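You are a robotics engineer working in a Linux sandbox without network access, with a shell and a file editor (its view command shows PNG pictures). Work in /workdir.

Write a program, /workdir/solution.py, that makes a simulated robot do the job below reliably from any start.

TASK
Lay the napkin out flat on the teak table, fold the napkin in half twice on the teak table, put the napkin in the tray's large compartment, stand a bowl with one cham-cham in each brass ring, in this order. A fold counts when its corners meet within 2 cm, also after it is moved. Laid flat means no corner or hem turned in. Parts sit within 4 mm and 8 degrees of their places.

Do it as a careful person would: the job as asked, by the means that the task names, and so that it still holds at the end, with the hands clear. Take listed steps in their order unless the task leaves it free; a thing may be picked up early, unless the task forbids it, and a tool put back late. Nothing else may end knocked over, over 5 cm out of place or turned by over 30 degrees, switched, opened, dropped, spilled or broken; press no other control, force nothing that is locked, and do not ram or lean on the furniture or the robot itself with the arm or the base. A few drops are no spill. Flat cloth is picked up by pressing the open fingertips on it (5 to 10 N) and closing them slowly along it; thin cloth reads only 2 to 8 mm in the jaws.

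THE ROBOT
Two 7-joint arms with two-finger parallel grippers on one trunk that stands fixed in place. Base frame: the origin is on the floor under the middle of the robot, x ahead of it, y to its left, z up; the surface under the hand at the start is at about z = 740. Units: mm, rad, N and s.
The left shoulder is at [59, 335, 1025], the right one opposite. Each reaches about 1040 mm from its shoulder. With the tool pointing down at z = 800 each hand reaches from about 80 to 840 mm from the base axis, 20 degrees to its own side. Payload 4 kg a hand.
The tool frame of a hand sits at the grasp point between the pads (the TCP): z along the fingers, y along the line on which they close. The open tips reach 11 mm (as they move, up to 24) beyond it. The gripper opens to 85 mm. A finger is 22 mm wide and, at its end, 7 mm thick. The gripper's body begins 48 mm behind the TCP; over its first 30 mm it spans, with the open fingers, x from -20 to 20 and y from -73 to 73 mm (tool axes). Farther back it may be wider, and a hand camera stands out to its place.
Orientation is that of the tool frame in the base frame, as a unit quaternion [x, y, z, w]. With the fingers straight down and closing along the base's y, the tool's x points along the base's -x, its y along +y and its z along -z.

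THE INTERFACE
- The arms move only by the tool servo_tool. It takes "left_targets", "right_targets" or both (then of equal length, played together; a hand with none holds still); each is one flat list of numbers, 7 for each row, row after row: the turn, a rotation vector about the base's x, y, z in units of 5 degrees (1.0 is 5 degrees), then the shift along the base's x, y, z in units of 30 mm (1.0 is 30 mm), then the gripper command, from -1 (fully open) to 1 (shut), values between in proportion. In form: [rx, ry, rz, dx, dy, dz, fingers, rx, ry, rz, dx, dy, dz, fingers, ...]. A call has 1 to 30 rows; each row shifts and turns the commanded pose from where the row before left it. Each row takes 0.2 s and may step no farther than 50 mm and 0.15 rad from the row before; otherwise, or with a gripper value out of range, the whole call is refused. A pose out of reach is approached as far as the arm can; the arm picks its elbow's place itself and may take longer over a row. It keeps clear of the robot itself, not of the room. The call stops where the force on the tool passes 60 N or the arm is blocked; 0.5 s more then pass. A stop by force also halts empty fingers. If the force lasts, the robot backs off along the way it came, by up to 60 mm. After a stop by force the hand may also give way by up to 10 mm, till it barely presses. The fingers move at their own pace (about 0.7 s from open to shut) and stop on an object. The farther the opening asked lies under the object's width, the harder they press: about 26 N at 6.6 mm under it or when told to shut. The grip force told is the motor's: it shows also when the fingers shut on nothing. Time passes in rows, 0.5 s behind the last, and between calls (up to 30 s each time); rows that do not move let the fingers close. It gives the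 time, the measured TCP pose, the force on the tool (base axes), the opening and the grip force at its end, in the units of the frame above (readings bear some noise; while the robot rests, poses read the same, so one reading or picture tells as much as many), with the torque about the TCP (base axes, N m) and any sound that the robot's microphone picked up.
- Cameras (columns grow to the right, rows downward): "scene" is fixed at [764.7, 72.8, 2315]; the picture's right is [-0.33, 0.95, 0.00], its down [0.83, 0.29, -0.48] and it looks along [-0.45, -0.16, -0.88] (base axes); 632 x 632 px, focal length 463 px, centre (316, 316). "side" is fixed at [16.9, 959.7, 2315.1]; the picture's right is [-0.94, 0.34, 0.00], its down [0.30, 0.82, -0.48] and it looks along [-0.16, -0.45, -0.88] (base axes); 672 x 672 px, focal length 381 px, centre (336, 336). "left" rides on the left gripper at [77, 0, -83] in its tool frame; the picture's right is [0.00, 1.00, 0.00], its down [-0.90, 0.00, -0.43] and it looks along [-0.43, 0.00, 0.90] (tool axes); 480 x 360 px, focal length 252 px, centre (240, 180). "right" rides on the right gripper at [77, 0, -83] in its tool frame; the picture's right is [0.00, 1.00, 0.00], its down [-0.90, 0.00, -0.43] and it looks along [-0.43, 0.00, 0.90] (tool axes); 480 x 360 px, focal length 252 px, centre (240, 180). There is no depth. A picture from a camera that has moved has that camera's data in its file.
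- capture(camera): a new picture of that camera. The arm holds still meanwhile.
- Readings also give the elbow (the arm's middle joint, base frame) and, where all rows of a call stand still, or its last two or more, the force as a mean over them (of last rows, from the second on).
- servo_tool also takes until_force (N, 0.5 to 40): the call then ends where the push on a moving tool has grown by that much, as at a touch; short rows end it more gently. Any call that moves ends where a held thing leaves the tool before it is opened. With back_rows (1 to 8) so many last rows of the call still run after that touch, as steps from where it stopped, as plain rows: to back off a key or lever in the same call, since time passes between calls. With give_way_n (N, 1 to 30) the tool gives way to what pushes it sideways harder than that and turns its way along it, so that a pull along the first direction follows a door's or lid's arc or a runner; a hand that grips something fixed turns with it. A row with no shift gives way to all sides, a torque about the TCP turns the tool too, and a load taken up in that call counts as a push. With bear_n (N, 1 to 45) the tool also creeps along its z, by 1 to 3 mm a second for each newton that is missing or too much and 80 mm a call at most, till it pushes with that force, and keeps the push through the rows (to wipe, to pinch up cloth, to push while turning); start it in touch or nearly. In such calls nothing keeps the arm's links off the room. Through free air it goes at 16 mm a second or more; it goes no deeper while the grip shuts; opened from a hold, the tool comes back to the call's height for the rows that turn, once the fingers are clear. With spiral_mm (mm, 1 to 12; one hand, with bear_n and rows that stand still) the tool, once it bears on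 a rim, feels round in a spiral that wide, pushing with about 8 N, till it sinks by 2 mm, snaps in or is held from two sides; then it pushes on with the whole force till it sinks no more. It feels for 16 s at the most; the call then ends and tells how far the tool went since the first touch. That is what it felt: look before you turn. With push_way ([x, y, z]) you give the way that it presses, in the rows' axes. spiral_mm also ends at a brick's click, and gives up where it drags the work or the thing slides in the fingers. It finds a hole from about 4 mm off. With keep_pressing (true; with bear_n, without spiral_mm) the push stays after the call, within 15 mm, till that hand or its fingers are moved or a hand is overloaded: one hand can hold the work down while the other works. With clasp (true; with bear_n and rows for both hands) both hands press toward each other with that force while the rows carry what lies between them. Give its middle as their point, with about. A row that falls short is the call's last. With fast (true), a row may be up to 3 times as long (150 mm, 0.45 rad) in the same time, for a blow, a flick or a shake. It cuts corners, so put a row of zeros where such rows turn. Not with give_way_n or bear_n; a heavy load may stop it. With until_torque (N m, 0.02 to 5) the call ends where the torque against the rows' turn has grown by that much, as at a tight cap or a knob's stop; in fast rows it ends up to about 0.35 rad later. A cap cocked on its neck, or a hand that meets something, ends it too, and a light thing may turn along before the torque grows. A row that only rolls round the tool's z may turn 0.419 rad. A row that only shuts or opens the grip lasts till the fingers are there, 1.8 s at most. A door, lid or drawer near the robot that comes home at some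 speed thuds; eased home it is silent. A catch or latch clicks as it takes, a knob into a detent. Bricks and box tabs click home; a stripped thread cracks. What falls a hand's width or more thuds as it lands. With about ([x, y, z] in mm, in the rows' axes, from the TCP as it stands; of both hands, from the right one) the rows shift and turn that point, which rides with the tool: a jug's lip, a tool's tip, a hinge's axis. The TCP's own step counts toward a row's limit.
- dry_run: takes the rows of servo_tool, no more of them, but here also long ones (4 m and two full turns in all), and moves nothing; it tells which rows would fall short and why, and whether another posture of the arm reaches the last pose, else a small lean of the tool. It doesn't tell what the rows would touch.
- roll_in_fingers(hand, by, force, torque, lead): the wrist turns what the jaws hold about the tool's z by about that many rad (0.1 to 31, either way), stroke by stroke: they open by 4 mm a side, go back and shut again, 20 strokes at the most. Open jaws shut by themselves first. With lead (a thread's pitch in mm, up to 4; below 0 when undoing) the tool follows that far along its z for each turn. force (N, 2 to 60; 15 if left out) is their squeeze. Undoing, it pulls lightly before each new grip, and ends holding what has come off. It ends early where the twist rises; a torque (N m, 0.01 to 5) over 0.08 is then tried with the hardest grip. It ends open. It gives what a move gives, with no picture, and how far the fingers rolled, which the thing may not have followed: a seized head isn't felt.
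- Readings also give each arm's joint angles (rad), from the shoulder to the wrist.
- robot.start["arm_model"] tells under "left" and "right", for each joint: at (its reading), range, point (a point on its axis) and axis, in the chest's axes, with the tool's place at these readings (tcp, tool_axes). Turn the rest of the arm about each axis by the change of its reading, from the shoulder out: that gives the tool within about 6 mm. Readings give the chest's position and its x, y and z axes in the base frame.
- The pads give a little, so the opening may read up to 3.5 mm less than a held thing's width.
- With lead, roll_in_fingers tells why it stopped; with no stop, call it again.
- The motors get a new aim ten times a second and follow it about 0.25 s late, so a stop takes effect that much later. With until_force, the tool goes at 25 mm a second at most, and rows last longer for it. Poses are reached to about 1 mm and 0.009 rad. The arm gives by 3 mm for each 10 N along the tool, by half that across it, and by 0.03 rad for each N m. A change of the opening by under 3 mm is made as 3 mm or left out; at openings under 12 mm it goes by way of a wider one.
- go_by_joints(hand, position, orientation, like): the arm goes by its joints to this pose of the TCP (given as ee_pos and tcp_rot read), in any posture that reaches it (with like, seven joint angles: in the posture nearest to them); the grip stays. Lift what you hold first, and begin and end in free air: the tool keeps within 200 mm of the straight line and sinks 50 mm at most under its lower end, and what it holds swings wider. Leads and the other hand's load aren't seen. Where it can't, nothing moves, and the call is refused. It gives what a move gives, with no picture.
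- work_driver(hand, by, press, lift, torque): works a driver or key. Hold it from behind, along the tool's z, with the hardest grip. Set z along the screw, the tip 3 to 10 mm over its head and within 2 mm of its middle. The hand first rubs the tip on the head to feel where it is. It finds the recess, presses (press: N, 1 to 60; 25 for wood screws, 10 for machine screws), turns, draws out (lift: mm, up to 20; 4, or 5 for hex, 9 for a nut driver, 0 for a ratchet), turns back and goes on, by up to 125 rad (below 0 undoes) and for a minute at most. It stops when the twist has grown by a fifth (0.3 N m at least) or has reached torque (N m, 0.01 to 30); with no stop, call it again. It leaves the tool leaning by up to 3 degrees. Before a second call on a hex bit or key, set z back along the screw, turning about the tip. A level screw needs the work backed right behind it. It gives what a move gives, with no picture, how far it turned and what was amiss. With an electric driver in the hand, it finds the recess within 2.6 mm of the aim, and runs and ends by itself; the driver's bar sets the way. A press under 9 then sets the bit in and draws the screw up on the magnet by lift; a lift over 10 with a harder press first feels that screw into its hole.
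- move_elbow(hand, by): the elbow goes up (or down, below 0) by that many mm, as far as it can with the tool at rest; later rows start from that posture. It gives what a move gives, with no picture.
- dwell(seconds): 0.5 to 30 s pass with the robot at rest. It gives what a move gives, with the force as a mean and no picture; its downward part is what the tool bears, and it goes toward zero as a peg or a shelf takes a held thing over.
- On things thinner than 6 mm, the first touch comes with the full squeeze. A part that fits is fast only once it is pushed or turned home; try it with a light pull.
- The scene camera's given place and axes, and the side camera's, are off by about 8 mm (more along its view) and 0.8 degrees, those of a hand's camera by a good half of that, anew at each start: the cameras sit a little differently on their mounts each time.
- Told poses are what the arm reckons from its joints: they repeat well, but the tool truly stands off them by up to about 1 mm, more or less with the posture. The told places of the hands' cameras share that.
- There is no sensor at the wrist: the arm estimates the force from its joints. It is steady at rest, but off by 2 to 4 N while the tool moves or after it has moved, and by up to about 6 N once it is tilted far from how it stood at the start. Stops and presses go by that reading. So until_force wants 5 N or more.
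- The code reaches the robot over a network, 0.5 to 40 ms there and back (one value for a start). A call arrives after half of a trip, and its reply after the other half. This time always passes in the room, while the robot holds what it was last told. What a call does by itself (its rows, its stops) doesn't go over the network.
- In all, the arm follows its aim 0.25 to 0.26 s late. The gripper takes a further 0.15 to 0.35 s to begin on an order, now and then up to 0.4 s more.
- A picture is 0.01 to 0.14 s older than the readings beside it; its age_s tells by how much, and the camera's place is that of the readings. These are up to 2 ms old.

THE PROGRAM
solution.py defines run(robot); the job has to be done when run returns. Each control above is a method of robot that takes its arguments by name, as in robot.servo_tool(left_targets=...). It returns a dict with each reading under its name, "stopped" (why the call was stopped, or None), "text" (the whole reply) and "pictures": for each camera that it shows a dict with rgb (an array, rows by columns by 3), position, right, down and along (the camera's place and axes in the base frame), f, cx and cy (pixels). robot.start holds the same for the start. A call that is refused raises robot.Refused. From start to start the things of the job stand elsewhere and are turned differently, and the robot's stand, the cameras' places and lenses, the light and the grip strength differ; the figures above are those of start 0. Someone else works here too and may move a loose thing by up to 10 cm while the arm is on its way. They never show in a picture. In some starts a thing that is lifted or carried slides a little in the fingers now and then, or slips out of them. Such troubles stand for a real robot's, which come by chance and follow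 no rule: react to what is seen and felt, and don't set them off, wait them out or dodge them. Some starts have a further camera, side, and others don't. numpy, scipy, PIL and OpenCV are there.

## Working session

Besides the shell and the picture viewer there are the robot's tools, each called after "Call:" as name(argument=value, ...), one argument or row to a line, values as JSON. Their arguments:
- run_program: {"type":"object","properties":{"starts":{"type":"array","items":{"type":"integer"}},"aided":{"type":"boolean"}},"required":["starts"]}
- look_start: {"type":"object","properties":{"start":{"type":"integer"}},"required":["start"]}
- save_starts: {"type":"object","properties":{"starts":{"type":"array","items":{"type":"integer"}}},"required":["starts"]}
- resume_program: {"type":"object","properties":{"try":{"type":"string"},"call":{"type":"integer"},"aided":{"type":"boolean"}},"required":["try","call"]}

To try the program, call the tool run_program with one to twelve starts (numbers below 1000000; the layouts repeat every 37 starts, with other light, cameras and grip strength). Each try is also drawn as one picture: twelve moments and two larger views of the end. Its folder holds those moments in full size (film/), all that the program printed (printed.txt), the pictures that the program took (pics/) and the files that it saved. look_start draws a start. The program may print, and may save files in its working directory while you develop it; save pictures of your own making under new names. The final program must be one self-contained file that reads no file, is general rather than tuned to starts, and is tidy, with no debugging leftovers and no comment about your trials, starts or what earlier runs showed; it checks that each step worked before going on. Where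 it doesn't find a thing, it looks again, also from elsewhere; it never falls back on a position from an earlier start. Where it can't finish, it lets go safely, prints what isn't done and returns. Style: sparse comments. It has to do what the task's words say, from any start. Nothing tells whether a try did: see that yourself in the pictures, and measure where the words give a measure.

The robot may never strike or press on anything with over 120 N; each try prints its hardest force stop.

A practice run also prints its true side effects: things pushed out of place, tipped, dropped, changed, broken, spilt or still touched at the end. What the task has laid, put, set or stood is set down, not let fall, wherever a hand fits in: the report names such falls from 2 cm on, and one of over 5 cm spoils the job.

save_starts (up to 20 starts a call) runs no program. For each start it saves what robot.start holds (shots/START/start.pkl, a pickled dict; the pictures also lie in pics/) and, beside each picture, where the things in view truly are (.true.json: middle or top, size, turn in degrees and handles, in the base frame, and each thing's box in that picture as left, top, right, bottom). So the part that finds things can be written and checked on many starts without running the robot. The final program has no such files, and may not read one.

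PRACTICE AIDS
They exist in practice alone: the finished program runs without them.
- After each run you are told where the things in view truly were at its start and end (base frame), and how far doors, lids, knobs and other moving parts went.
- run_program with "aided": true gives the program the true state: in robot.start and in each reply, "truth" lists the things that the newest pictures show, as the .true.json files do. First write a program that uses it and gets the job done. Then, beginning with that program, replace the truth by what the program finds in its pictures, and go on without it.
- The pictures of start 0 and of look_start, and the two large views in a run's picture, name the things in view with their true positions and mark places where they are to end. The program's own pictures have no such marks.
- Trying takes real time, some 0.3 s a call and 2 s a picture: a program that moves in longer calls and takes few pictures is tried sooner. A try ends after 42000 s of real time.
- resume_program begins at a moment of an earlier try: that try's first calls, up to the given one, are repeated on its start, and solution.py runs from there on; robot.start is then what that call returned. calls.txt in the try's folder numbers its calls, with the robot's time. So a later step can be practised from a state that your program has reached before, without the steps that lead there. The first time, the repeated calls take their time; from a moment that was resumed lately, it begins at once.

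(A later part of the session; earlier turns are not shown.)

View /workdir/dev/t.png

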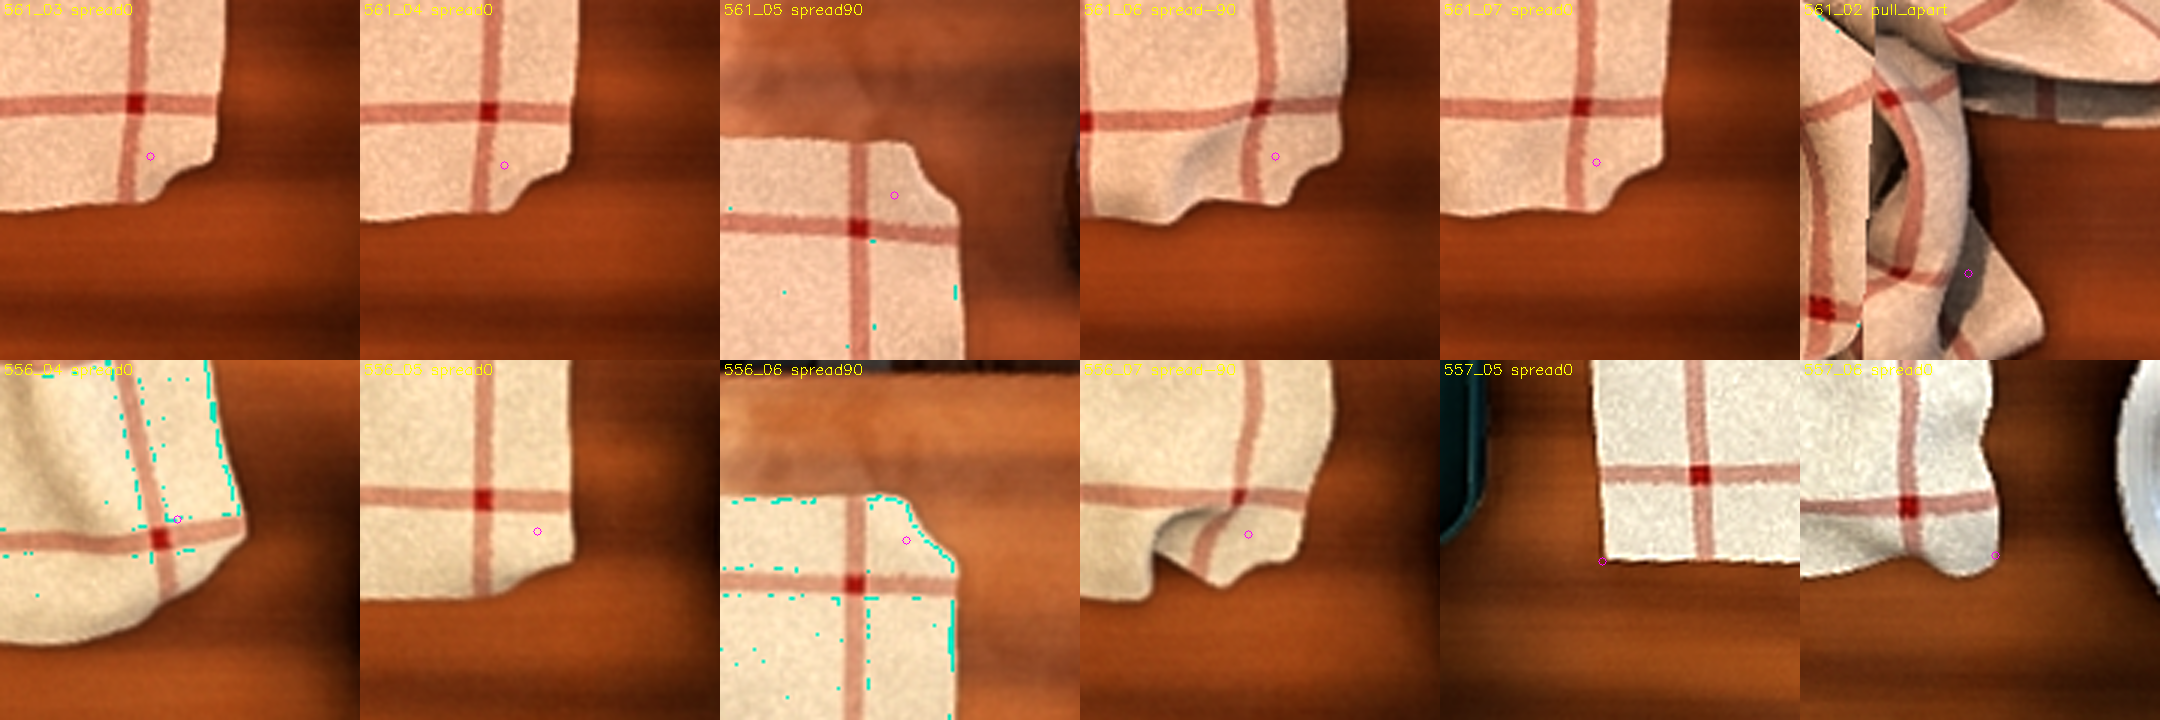

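```bash
cd /workdir; cat sim/out1; wc -l dev/p*.py dev/tail.py; ls dev sim
```

```text
one(pitch=12) young=1.3e5,flip=1 -> 35 [19, 18, 4, 32, 35, 15] top 807 77s
one(pitch=20) young=1.3e5,flip=1 -> 26 [10, 15, 7, 26, 23, 20] top 805 81s
one(pitch=27) young=1.3e5,flip=1 -> 16 [8, 11, 9, 9, 16, 9] top 808 75s
one(pitch=34) young=1.3e5,flip=1 -> 29 [22, 1, 28, 7, 21, 29] top 771 79s
one(pitch=12) young=1.3e5,flip=0 -> 7 [5, 6, 2, 4, 4, 7] top 759 78s
one(pitch=20) young=1.3e5,flip=0 -> 17 [13, 12, 5, 5, 4, 17] top 765 78s
one(pitch=27) young=1.3e5,flip=0 -> 24 [21, 12, 13, 4, 10, 24] top 763 82s
one(pitch=34) young=1.3e5,flip=0 -> 37 [33, 22, 15, 4, 12, 37] top 764 82s
one(pitch=12) young=7e4,flip=1 -> 40 [19, 10, 18, 40, 25, 21] top 811 69s
one(pitch=20) young=7e4,flip=1 -> 18 [9, 12, 1, 18, 18, 13] top 809 76s
one(pitch=27) young=7e4,flip=1 -> 54 [43, 6, 47, 11, 37, 54] top 809 73s
one(pitch=34) young=7e4,flip=1 -> 27 [16, 26, 1, 11, 11, 27] top 814 75s
one(pitch=12) young=7e4,flip=0 -> 21 [10, 21, 8, 19, 20, 19] top 806 69s
one(pitch=20) young=7e4,flip=0 -> 33 [33, 10, 19, 8, 24, 29] top 800 70s
one(pitch=27) young=7e4,flip=0 -> 26 [22, 17, 10, 4, 7, 26] top 765 80s
one(pitch=34) young=7e4,flip=0 -> 45 [37, 37, 9, 8, 6, 45] top 779 74s
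one(pitch=12) young=2.5e5,flip=1 -> 31 [17, 18, 14, 20, 31, 15] top 804 72s
one(pitch=20) young=2.5e5,flip=1 -> 26 [13, 15, 13, 25, 21, 26] top 807 72s
one(pitch=27) young=2.5e5,flip=1 -> 12 [6, 8, 5, 7, 5, 12] top 766 75s
one(pitch=34) young=2.5e5,flip=1 -> 28 [22, 2, 28, 5, 22, 27] top 763 75s
one(pitch=12) young=2.5e5,flip=0 -> 14 [11, 12, 3, 5, 5, 14] top 762 77s
one(pitch=20) young=2.5e5,flip=0 -> 17 [14, 12, 6, 4, 5, 17] top 763 79s
one(pitch=27) young=2.5e5,flip=0 -> 23 [19, 10, 13, 4, 10, 23] top 761 80s
one(pitch=34) young=2.5e5,flip=0 -> 33 [30, 18, 16, 4, 13, 33] top 764 76s
   385 dev/p1.py
   359 dev/p1n.py
   186 dev/p2.py
   359 dev/p3.py
   431 dev/p4.py
   293 dev/p4_020.py
   310 dev/p4_028.py
   382 dev/p4_033.py
   403 dev/p4_047.py
   427 dev/p4_048.py
    67 dev/tail.py
  3602 total
dev:
ba.pkl
ba.py
base0.py
base1.py
base2.py
caps.py
cl.py
e1.py
e10.py
e11.py
e2.py
e3.py
e4.py
e5.py
e6.py
e7.py
e8.py
e9.py
emb.py
f2.py
fc.py
keys0.py
m0.png
m20.png
mk.sh
mont.py
n.png
off
off.py
p1.py
p1n.py
p2.py
p3.py
p4.py
p4_020.py
p4_028.py
p4_033.py
p4_047.py
p4_048.py
res.sh
rv.py
s1.py
states.py
sum.py
t.png
t1.png
t1.py
t10.py
t11.py
t12.py
t13.py
t14.py
t15.py
t16.py
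t17.py
t18.py
t2.py
t3.py
t4.py
t5.py
t6.py
t7.py
t8.py
t9.py
tail.py
tile.py
ts1.png
vt.py
x1.py
x10.py
x11.py
x12.py
x13.py
x14.py
x15.py
x2.py
x3.py
x4.py
x5.py
x6.py
x7.py
x8.py
x9.py
zc.py

sim:
a.py
b.py
c.py
e.py
jobs1
l.py
last.pkl
lasts1.pkl
m.py
out1
strip.pkl
strip1.pkl
v.py
w.py
```

```bash
cd /workdir; cat dev/p4.py
```

```text
# ---------------------------------------------------------------- the napkin

def raised(poses, by, width=None, **pace):
    return dict({hand: changed(p, z=p[2] + by, width=width) for hand, p in poses.items()}, **pace)


def upright(hand, p):
    """The pose, leaning only so that both fingertips stay equally high, with their lowest edge at its height."""
    p = leaned(hand, p, way(p[3]), 2 * int(20 - norm(p[4:6]) / 2))
    return changed(p, z=p[2] + FINGER / 2 * abs(tool_frame(p)[1].as_matrix()[2, 0]))


def first_possible(plan, options):
    for option in options[:-1]:
        with contextlib.suppress(Trouble):
            return plan(*option)
    return plan(*options[-1])


class Hold:
    """The hands that hold the napkin, moved as one."""

    def __init__(self, grips):
        self.centre = np.mean([p[:2] for p in grips.values()], 0)
        self.grips = {hand: changed(p, -self.centre) for hand, p in grips.items()}

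    def but(self, wider=0.0, turn=0.0, splay=0.0):
        """The same hold, with the hands farther apart, turned, or leaning toward their own sides."""
        spin = np.array([way(turn), way(turn + 90)])
        return Hold({hand: pose((p[:2] + wider * unit(p[:2])) @ spin, 0, p[3] + turn, 0, p[4:6] @ spin - (0, SIDE[hand] * splay))
                     for hand, p in self.grips.items()})

    def at(self, xy, height, width=0, step=30):
        leg = {'step': step}
        for hand, p in self.grips.items():
            p = changed(p, xy, CLOTH + height, width)
            p[3] = nearest(yaws(hand, p, p[3], 5), p[3])
            leg[hand] = leaned(hand, p)
            leg[hand][2] += FINGER / 2 * np.sin(np.radians(norm(leg[hand][4:6]))) + width / 2 * abs(tool_frame(leg[hand])[1].as_matrix()[2, 1])
            if height < 10:
                with contextlib.suppress(Trouble):
                    leg[hand] = upright(hand, p)
        return leg

    def laying(self, end, ahead, hanging, brush, low):
        """Legs that brush the hanging edge along the table, so that it trails, and lay the rest after it."""
        curve = ((0.85, hanging - 20), (0.62, 0.72 * hanging), (0.42, 0.54 * hanging), (0.26, 0.33 * hanging), (0.15, 0.15 * hanging))
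        return [self.at(end - (0.85 * hanging + 15 + brush) * ahead, hanging + 14),
                *(self.at(end - (left * hanging + 15) * ahead, height, step=22) for left, height in curve),
                self.at(end - 15 * ahead, low, step=14), self.at(end, low, step=9)]

    def releasing(self, end, ahead, drag):
        """Legs that set the pinches down, draw the corners out of them, and slide on until the cloth behind is smooth."""
        wide = self.but(wider=26)
        return [self.at(end, -1.5, step=7), {}, *(self.but(wider=width / 2).at(end, -1.5, width) for width in range(7, 43, 7)), {}, {},
                wide.at(end, -1.5, 42, step=4), wide.at(end + drag * ahead, -1.5, 42, step=8), {}, wide.at(end + drag * ahead, 60, 42)]


def by_corners(half, hands=HANDS):
    return Hold({hand: pose((0, half * SIDE[hand]), 0, 180 * SIDE[hand], 0) for hand in hands})


class Folder:
    """Spreads, folds and stows the napkin."""

    def __init__(self, scene, server):
        self.scene, self.arms, self.server = scene, scene.arms, server
        self.pushed, self.pulls, self.straight, self.misses, self.folded = 0.0, 0, 0, 0, False

    @property
    def front(self):
        """Where the near hem of the flat napkin is to lie."""
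        return max(self.scene.table[0, 0] + 35, min(300, self.scene.table[1, 0] - 470))

    def room(self, centre, radius):
        """How wide a lane a dish leaves for the napkin beside the tray."""
        beside = self.front - 40 - radius < centre[0] < self.front + NAPKIN + 60 + radius
        return centre[1] - radius - self.scene.tray[1, 1] if beside else np.inf

    @property
    def lane(self):
        return self.scene.tray[1, 1] + min(LANE + 25, *(self.room(*dish) for dish in self.scene.dishes())) / 2

    @property
    def middle(self):
        return np.array([self.front + NAPKIN / 2, self.lane])

    @property
    def compartment(self):
        low, high = self.scene.tray
        return np.array([high[0] - (high[1] - low[1]) / 2, (low[1] + high[1]) / 2])

    def clear_lane(self):
        """Tells whether anything had to be moved."""
        scene, moved = self.scene, False
        for index, bowl in enumerate(scene.bowls):
            if self.room(bowl, BOWL_RADIUS) < LANE - 12:
                hand = nearer_hand(bowl + (0, 200))
                spot = scene.free_spot(bowl, [hand], bowl, scene.tray[1, 1] + LANE + 15 + BOWL_RADIUS)
                self.server.move_bowl(hand, index, spot)
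                moved = True
        by = min(LANE - self.room(scene.plate, PLATE_RADIUS), 40 - self.pushed)
        if by > 12:
            self.server.push_plate(by)
            self.pushed, moved = self.pushed + by, True
        return moved

    def grip(self, hand, spot, yaw, width, lean=(0, 0)):
        """A pose with both fingertips on the cloth, clear of the dishes and the tray's walls."""
        tips = [spot + side * (width / 2 + 4) * way(yaw + 90) for side in (1, -1)]
        if not all(self.scene.free(tip, 11) for tip in tips) or not any(abs(turn - yaw) < 1 for turn in yaws(hand, spot, yaw, 360)):
            raise Trouble('the fingers have no room')
        p = pose(spot, CLOTH + self.scene.floor(spot) - TABLE, yaw, width, lean)
        if width:
            return upright(hand, p)
        p = leaned(hand, p, most=30)
        return changed(p, z=p[2] + FINGER / 2 * np.sin(np.radians(norm(p[4:6]))))

    def hover(self, grips):
        self.arms.travel({hand: leaned(hand, changed(grip, z=CLEAR)) for hand, grip in grips.items()})

    def centred(self, hand, grip):
        """The grip, shifted so that the stripe below the hand runs midway between the fingers."""
        plan = Plan([self.arms.look(hand, past_fingers=True)], CLOTH, grip, 40, 0.5)
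        return changed(grip, plan.stripe(grip[:2], way(grip[3] + 90)) - grip[:2])

    def press(self, grips, force):
        """Sets the fingertips on the cloth; gives the poses at which they bear with this force."""
        arms = self.arms
        pressed = {hand: changed(grip, z=grip[2] - 0.33 * force) for hand, grip in grips.items()}
        arms.move(raised(pressed, 28), rest=2)
        unloaded = {hand: arms.force(hand)[2] for hand in grips}
        arms.move(raised(pressed, 6, step=12), pressed, rest=2)
        for hand in grips:
            missing = force - (arms.force(hand)[2] - unloaded[hand])
            pressed[hand] = changed(pressed[hand], z=pressed[hand][2] - np.clip(0.3 * missing, -4, 2) * (abs(missing) > 2))
        return pressed

    def pinch(self, grips, still=None):
        """Presses the open fingertips on the cloth and closes them along it. Still tells on which side a tip stays put."""
        arms, pressed = self.arms, self.press(grips, PRESS)
        opening = max(grip[6] for grip in grips.values())
        legs = [{hand: changed(p, done * opening / 2 * still[hand] if still else 0, width=(1 - done) * opening)
                 for hand, p in pressed.items()} for done in np.linspace(0, 1, int(opening / 6.5) + 1)]
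        arms.move(*legs, rest=2)
        for _ in range(3):
            if max(arms.width(hand) for hand in grips) > 3.2:
                arms.move(legs[-1], rest=2)
        arms.move(raised(legs[-1], 8, step=8), rest=1)
        self.check_hold(grips)
        arms.move(raised(legs[-1], 25, step=9))

    def check_hold(self, hands):
        if min(map(self.arms.width, hands)) < 1:
            raise Trouble('the fingers do not hold the cloth')

    def hems(self, cloth):
        """Pairs of tips for the two hands, those most like the ends of the near hem first."""
        pairs = []
        for first, second in itertools.permutations(cloth.corners, 2):
            chord, arc = first.place - second.place, (second.index - first.index) % len(cloth.outline)
            if 110 < norm(chord) < NAPKIN + 25 and chord[1] > 0.2 * norm(chord) and arc < 0.55 * len(cloth.outline):
                cost = abs(arc - NAPKIN) / 150 + 0.8 * (1 - unit(chord)[1]) + 0.001 * (first.place + second.place)[0]
                pairs.append((cost - first.likeness - second.likeness, {'left': first, 'right': second}))
        return [tips for _, tips in sorted(pairs, key=lambda pair: pair[0])]

    def corner_grip(self, hand, tip, yaw):
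        """A pinch that closes along the hem from this tip toward the other hand."""
        side = heading(tip.inward) + 45 * SIDE[hand]
        return self.grip(hand, tip.place + 14 * way(side) + FIRST_STRIPE * way(side - 90 * SIDE[hand]), yaw, PINCH)

    def corner_grips(self, tips):
        """Pinches for two tips, or None where the hands cannot make them."""
        square = heading(tips['left'].place - tips['right'].place) - 90
        askew = {hand: wrapped(heading(tip.inward) + 45 * SIDE[hand] - square) for hand, tip in tips.items()}
        for most in (40, 25):
            with contextlib.suppress(Trouble):
                grips = {hand: self.corner_grip(hand, tip, square + np.clip(askew[hand], -most, most) + 180 * SIDE[hand])
                         for hand, tip in tips.items()}
                if max(map(abs, askew.values())) < most + 20 and gap_between(*grips.values()) > 30:
                    return grips

    def pinch_corners(self, grips):
        self.hover(grips)
        self.pinch(grips, {hand: way(grip[3] + 90 * SIDE[hand]) for hand, grip in grips.items()})

    def pulling(self, tips):
        """Where shut fingers start and end that slide two tips apart, or None where the hands cannot do it."""
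        scene, starts, ends = self.scene, {}, {}
        along = unit(unit(tips['left'].place - tips['right'].place) + (0, 0.5))
        half = (NAPKIN / 2 - 12) * along
        middle = (tips['left'].place + tips['right'].place) / 2 + 12 * left_of(along)
        middle = np.array([np.clip(middle[0], scene.table[0, 0] + 40 + abs(half[0]), self.front + 220),
                           np.clip(middle[1], self.lane - 145 + half[1], self.lane + 145 - half[1])])
        with contextlib.suppress(Trouble):
            for hand, tip in tips.items():
                spots = [tip.place + depth * tip.inward for depth in (14, 24, 34, 44)]
                spot = next((spot for spot in spots if scene.free(spot, 16)), spots[0])
                turn = wrapped(heading(along) - 90 - 45 * SIDE[hand] - heading(tip.inward))
                end = middle + SIDE[hand] * half + spot - spots[0]
                yaw = nearest(yaws(hand, end, heading(tip.inward) + turn + 90, 180), 210 * SIDE[hand])
                starts[hand] = self.grip(hand, spot, nearest(yaws(hand, spot, yaw - turn, 5), yaw - turn), 0)
                ends[hand] = self.grip(hand, end, yaw, 0)
            if gap_between(*starts.values()) > 8:
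                return starts, ends

    def pull_apart(self, starts, ends):
        self.hover(starts)
        pressed = self.press(starts, 6)
        ends = {hand: changed(ends[hand], z=ends[hand][2] + pressed[hand][2] - starts[hand][2]) for hand in HANDS}
        self.arms.move(pressed, dict(ends, step=9), {}, raised(ends, 30, step=15))

    def stretch(self, half, xy, height):
        """Takes the hands apart until the cloth between them is just taut."""
        pulls = []
        while half < NAPKIN / 2 - 8:
            half += 4
            self.arms.move(by_corners(half).at(xy, height))
            self.check_hold(HANDS)
            pulls.append((self.arms.force('right')[1] - self.arms.force('left')[1]) / 2)
            tension = pulls[-1] - min(2.2, np.median(pulls[:-1] or [2.2]))
            if tension > 2.3:
                return by_corners(half + (0.6 - tension) / 1.2)
        return by_corners(half)

    def spreading(self, hold, turn, brush):
        """Legs that turn the hanging napkin and lay it out with its held hem leading."""
        ahead = way(180 + turn)
        end = self.middle + (NAPKIN / 2 - 34) * ahead
        start = end - (0.85 * HANGING + 15 + brush) * ahead
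        if start[0] > self.arms.wall - 120:
            raise Trouble('the wall is too near')
        turned = [hold.but(turn=done * turn, splay=done * 14 * bool(turn)) for done in (0.33, 0.67, 1)]
        legs = [hold.at(self.middle + (k + 1) / 3 * (start - self.middle), NAPKIN + 10, step=22) for k, hold in enumerate(turned)]
        return [*legs, {'rows': 3}, *turned[-1].laying(end, ahead, HANGING, brush, 4), *turned[-1].releasing(end, ahead, 20)]

    def spread(self, grips, turn):
        """Hangs the napkin up by two tips and lays it out. Turned, it lies with a side hem toward the robot."""
        self.pinch_corners(grips)
        left, right = (self.arms.pose[hand][:2] for hand in HANDS)
        half, self.scene.napkin = np.clip(norm(left - right) / 2 - 6, 72, 93), self.middle
        self.arms.move(by_corners(half).at((0.35 * (left + right)[0] + 0.3 * self.middle[0], self.lane), 150),
                       by_corners(half).at(self.middle, NAPKIN + 20, step=36))
        hold = self.stretch(half, self.middle, NAPKIN + 20)
        ways = [(hold, side, brush) for side in (turn, -turn) for brush in (170, 130, 90, 60) if brush <= {0: 170, -90: 130, 90: 90}[side]]
        self.arms.move(*first_possible(self.spreading, ways))

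    def toss(self, cloth):
        """Takes the napkin by its best tip and draws it out, so that it lies in a new way."""
        options = []
        for tip, hand in itertools.product(cloth.corners, HANDS):
            for yaw in yaws(hand, tip.place, heading(tip.inward) + 225 * SIDE[hand], 360):
                with contextlib.suppress(Trouble):
                    options.append((abs(abs(yaw) - 180) / 900 - tip.likeness, {hand: self.corner_grip(hand, tip, yaw)}))
        options = [grips for _, grips in sorted(options, key=lambda option: option[0])]
        for hand, yaw in itertools.product(HANDS, (180, 90)):
            with contextlib.suppress(Trouble):
                options.append({hand: self.grip(hand, cloth.centre, yaw * SIDE[hand], PINCH)})
        if not options:
            raise Trouble('the napkin offers no place to pinch')
        grips = options[self.misses % len(options)]
        self.pinch_corners(grips)
        self.draw_out(*grips)

    def draw_out(self, hand):
        """Drags the napkin aslant by one tip, so that a hem from it trails toward the other hand."""
        hold, ahead = by_corners(0, [hand]), way(180 - 38 * SIDE[hand])
        end = np.array([self.front + 40, self.lane + 105 * SIDE[hand]])
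        self.scene.napkin, self.folded = self.middle + (50, 0), False
        self.arms.move({OTHER[hand]: aside(OTHER[hand]), hand: leaned(hand, changed(self.arms.pose[hand], z=CLOTH + 250))})
        self.arms.move(*first_possible(hold.laying, [(end, ahead, hanging, 60, 4) for hanging in (330, 250, 170)]), *hold.releasing(end, ahead, 10))

    def let_go(self):
        """Lays down cloth that is still held up."""
        arms = self.arms
        hands = [hand for hand, p in arms.pose.items() if p[6] < 1 and arms.width(hand) > 0.6 and p[2] > CLOTH + 40]
        if len(hands) == 1:
            self.draw_out(*hands)
        elif hands:
            self.scene.napkin = self.middle
            hold = Hold(arms.pose)
            arms.move(hold.at(self.middle + (80, 0), arms.pose['left'][2] - CLOTH), hold.at(self.middle - (100, 0), 14))

    def open_up(self, cloth):
        """Takes one step toward a flat napkin. A hem hangs straight below a true corner, and the next hang is by that hem."""
        for tips in self.hems(cloth)[:4] if self.misses < 2 and not self.folded else ():
            grips, pull = self.corner_grips(tips), self.pulling(tips)
            chord = norm(tips['left'].place - tips['right'].place)
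            heaped = cloth.area < 0.5 * NAPKIN ** 2 and chord < 280
            if pull and self.pulls < (heaped if grips else 2):
                self.pulls += 1
                return self.pull_apart(*pull)
            if grips:
                clean = all(tip.clean for tip in tips.values()) or chord > 296 and min(tip.square for tip in tips.values()) > 0.65
                self.pulls, self.straight = 0, self.straight + 1 if clean and self.straight < 2 else 0
                return self.spread(grips, 0 if self.straight else 90 * SIDE[max(HANDS, key=lambda hand: tips[hand].likeness)])
        self.pulls = 0
        self.toss(cloth)

    def attempt(self, step, cloth):
        """Takes a step, recovers if need be, and looks at what came of it."""
        try:
            step(cloth)
            self.misses = 0
        except Trouble as trouble:
            self.misses += 1
            recover(self, trouble)
        return self.scene.look_at_napkin()

    def lay_flat(self):
        self.scene.survey()
        cloth = self.scene.look_at_napkin(None if self.clear_lane() else self.scene.shots[-2:])
        for _ in range(12):
            off = cloth.centre - self.middle
            if cloth.lies_flat() and off[0] < 50 and abs(off[1]) < 40 and abs(cloth.skew()) < 20 and self.misses < 3:
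                return cloth
            cloth = self.attempt(self.open_up, cloth)
            if self.clear_lane():
                cloth = self.scene.look_at_napkin()
        raise Trouble('the napkin does not lie flat')

    def folding(self, hold, turn, end, ahead, hanging, brush):
        """Legs that lift the napkin by its middle, so that the halves hang together, lay them down and tip the crease over."""
        lift, hold = hold.at(hold.centre, hanging + 28, step=20), hold.but(turn=turn)
        start, *legs = hold.laying(end, ahead, hanging, brush, 13)
        return ([lift, dict(raised({hand: start[hand] for hand in hold.grips}, 14), step=20), {'rows': 4}, start, *legs],
                [dict(hold.at(end + 12 * ahead, 13, 24), rows=2), {}, {}, hold.at(end + 43 * ahead, 14, 24, step=12),
                 hold.at(end + 43 * ahead, 60, 24)])

    def fold(self, grips, moves, centre):
        self.pinch(grips)
        self.folded, self.scene.napkin = True, centre
        for legs in moves:
            self.arms.move(*legs)

    def fold_first(self, cloth):
        near_right, far_right, far_left, near_left = cloth.quadrangle()
        along = unit(far_right + far_left - near_right - near_left)
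        middles = {'left': (near_left + far_left) / 2, 'right': (near_right + far_right) / 2}
        grips = {}
        for hand, side in SIDE.items():
            yaw = heading(along) + 90 * side
            grips[hand] = self.grip(hand, middles[hand] - 15 * way(yaw), yaw, PINCH)
        self.hover(grips)
        grips = {hand: self.centred(hand, grip) for hand, grip in grips.items()}
        beside = min(abs(self.lane - shoulder[1]) for shoulder in SHOULDER.values())
        end = np.array([max(self.front + 50, 500 - 0.65 * beside), self.lane])
        self.fold(grips, self.folding(Hold(grips), -heading(along), end, way(180), HALF_HANGING, 110), end + (50, 0))

    def fold_second(self, cloth):
        """Takes the napkin's centre, where the layers are joined, and tips it so that all corners hang straight below."""
        near_right, far_right, far_left, near_left = cloth.quadrangle()
        out = left_of(unit(near_right + far_right - far_left - near_left))
        spot, end = (near_right + near_left) / 2 + 24 * out, np.array([self.front + 100, self.scene.tray[1, 1] + 72])
        options = []
        for hand, lean in itertools.product(HANDS, (22, 28, 34)):
            with contextlib.suppress(Trouble):
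                grip = self.grip(hand, spot, heading(out) + 180 * SIDE[hand], PINCH, lean * out)
                tipped = pose(spot + 60 * out, 0, grip[3], 0, grip[4:6] - 42 * out)
                moves = self.folding(Hold({hand: tipped}), -heading(out), end, way(-90), QUARTER_HANGING, 80)
                strain = max(norm(leg[hand][4:6] - (tipped[4:6] @ out, 0)) for leg in moves[0][1:] if hand in leg)
                options.append((strain + 0.3 * lean + 0.01 * norm(spot - SHOULDER[hand][:2]), hand, grip, moves))
        if not options:
            raise Trouble('the napkin is out of reach')
        _, hand, grip, moves = min(options, key=lambda option: option[0])
        self.hover({hand: grip})
        self.fold({hand: self.centred(hand, grip)}, moves, end + (0, 80))

    def stow(self, cloth):
        """Scoops up the second crease and draws the napkin over the rim into the large compartment."""
        corners = cloth.quadrangle()
        corners = np.roll(corners, -np.argmax([unit(corners[k - 3] - corners[k]) @ way(25) for k in range(4)]), 0)
        crease = unit(corners[1] - corners[0])
        spot, end = corners[:2].mean(0) - 8 * crease + 12 * left_of(crease), self.compartment + (-8, -56)
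        hand = min(HANDS, key=lambda hand: max(norm(place - SHOULDER[hand][:2]) for place in (spot, end)))
        grips = {hand: self.grip(hand, spot, heading(crease) + 180 * SIDE[hand], 40) + (0, 0, 0.5, 0, *(7 * left_of(crease)), 0)}
        self.hover(grips)
        self.pinch(grips, {hand: left_of(crease)})
        hold, self.scene.napkin = by_corners(0, [hand]), self.compartment
        self.arms.move(hold.at((end[0], self.scene.tray[1, 1]), 42, step=12), hold.at(end + (0, 40), 36, step=16), hold.at(end, 14, step=10))
        self.arms.move(dict(hold.at(end - (0, 10), 14, 24), rows=2), {}, {}, hold.at(end - (0, 24), 20, 24, step=8),
                       hold.at(end - (0, 40), 26, 24, step=8), hold.at(end - (0, 40), 70, 24))

    def stowed(self, cloth):
        return cloth.measures(NAPKIN / 2, NAPKIN / 2, 30) and abs(cloth.outline - self.compartment).max() < 106

    def fold_and_stow(self):
        cloth = self.lay_flat()
        states = (Cloth.lies_flat, lambda cloth: cloth.measures(NAPKIN / 2, NAPKIN, 21),
                  lambda cloth: cloth.measures(NAPKIN / 2, NAPKIN / 2, 22), self.stowed)
        for step, before, after in zip((self.fold_first, self.fold_second, self.stow), states, states[1:]):
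            for _ in range(3):
                cloth = self.attempt(step, cloth)
                if after(cloth) or not before(cloth):
                    break
            if not after(cloth):
                raise Trouble('the napkin does not lie as it should')


def recover(folder, trouble):
    """Sets down what the hands hold and opens them."""
    print('Trying again:', trouble)
    arms = folder.arms
    for step in (folder.server.put_back, folder.let_go):
        with contextlib.suppress(Trouble):
            step()
    for hand in HANDS:
        with contextlib.suppress(Trouble):
            p = arms.pose[hand]
            if p[6] < OPEN:
                arms.move({hand: changed(p, z=p[2] + 3, width=min(OPEN, max(p[6], arms.width(hand) + 12, 34))), 'rows': 2}, rest=2)


def run(robot):
    scene = Scene(Arms(robot))
    server = Server(scene)
    folder = Folder(scene, server)
    for job, tries, name in ((folder.fold_and_stow, TRIES, 'the napkin is not folded twice and in the tray'),
                             (server.serve, 8, 'the bowls are not in the rings with a cham-cham each')):
        for _ in range(tries):
            try:
                job()
                break
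            except Trouble as trouble:
                recover(folder, trouble)
        else:
            print('Not done:', name)
    with contextlib.suppress(Trouble):
        scene.arms.travel({})
```

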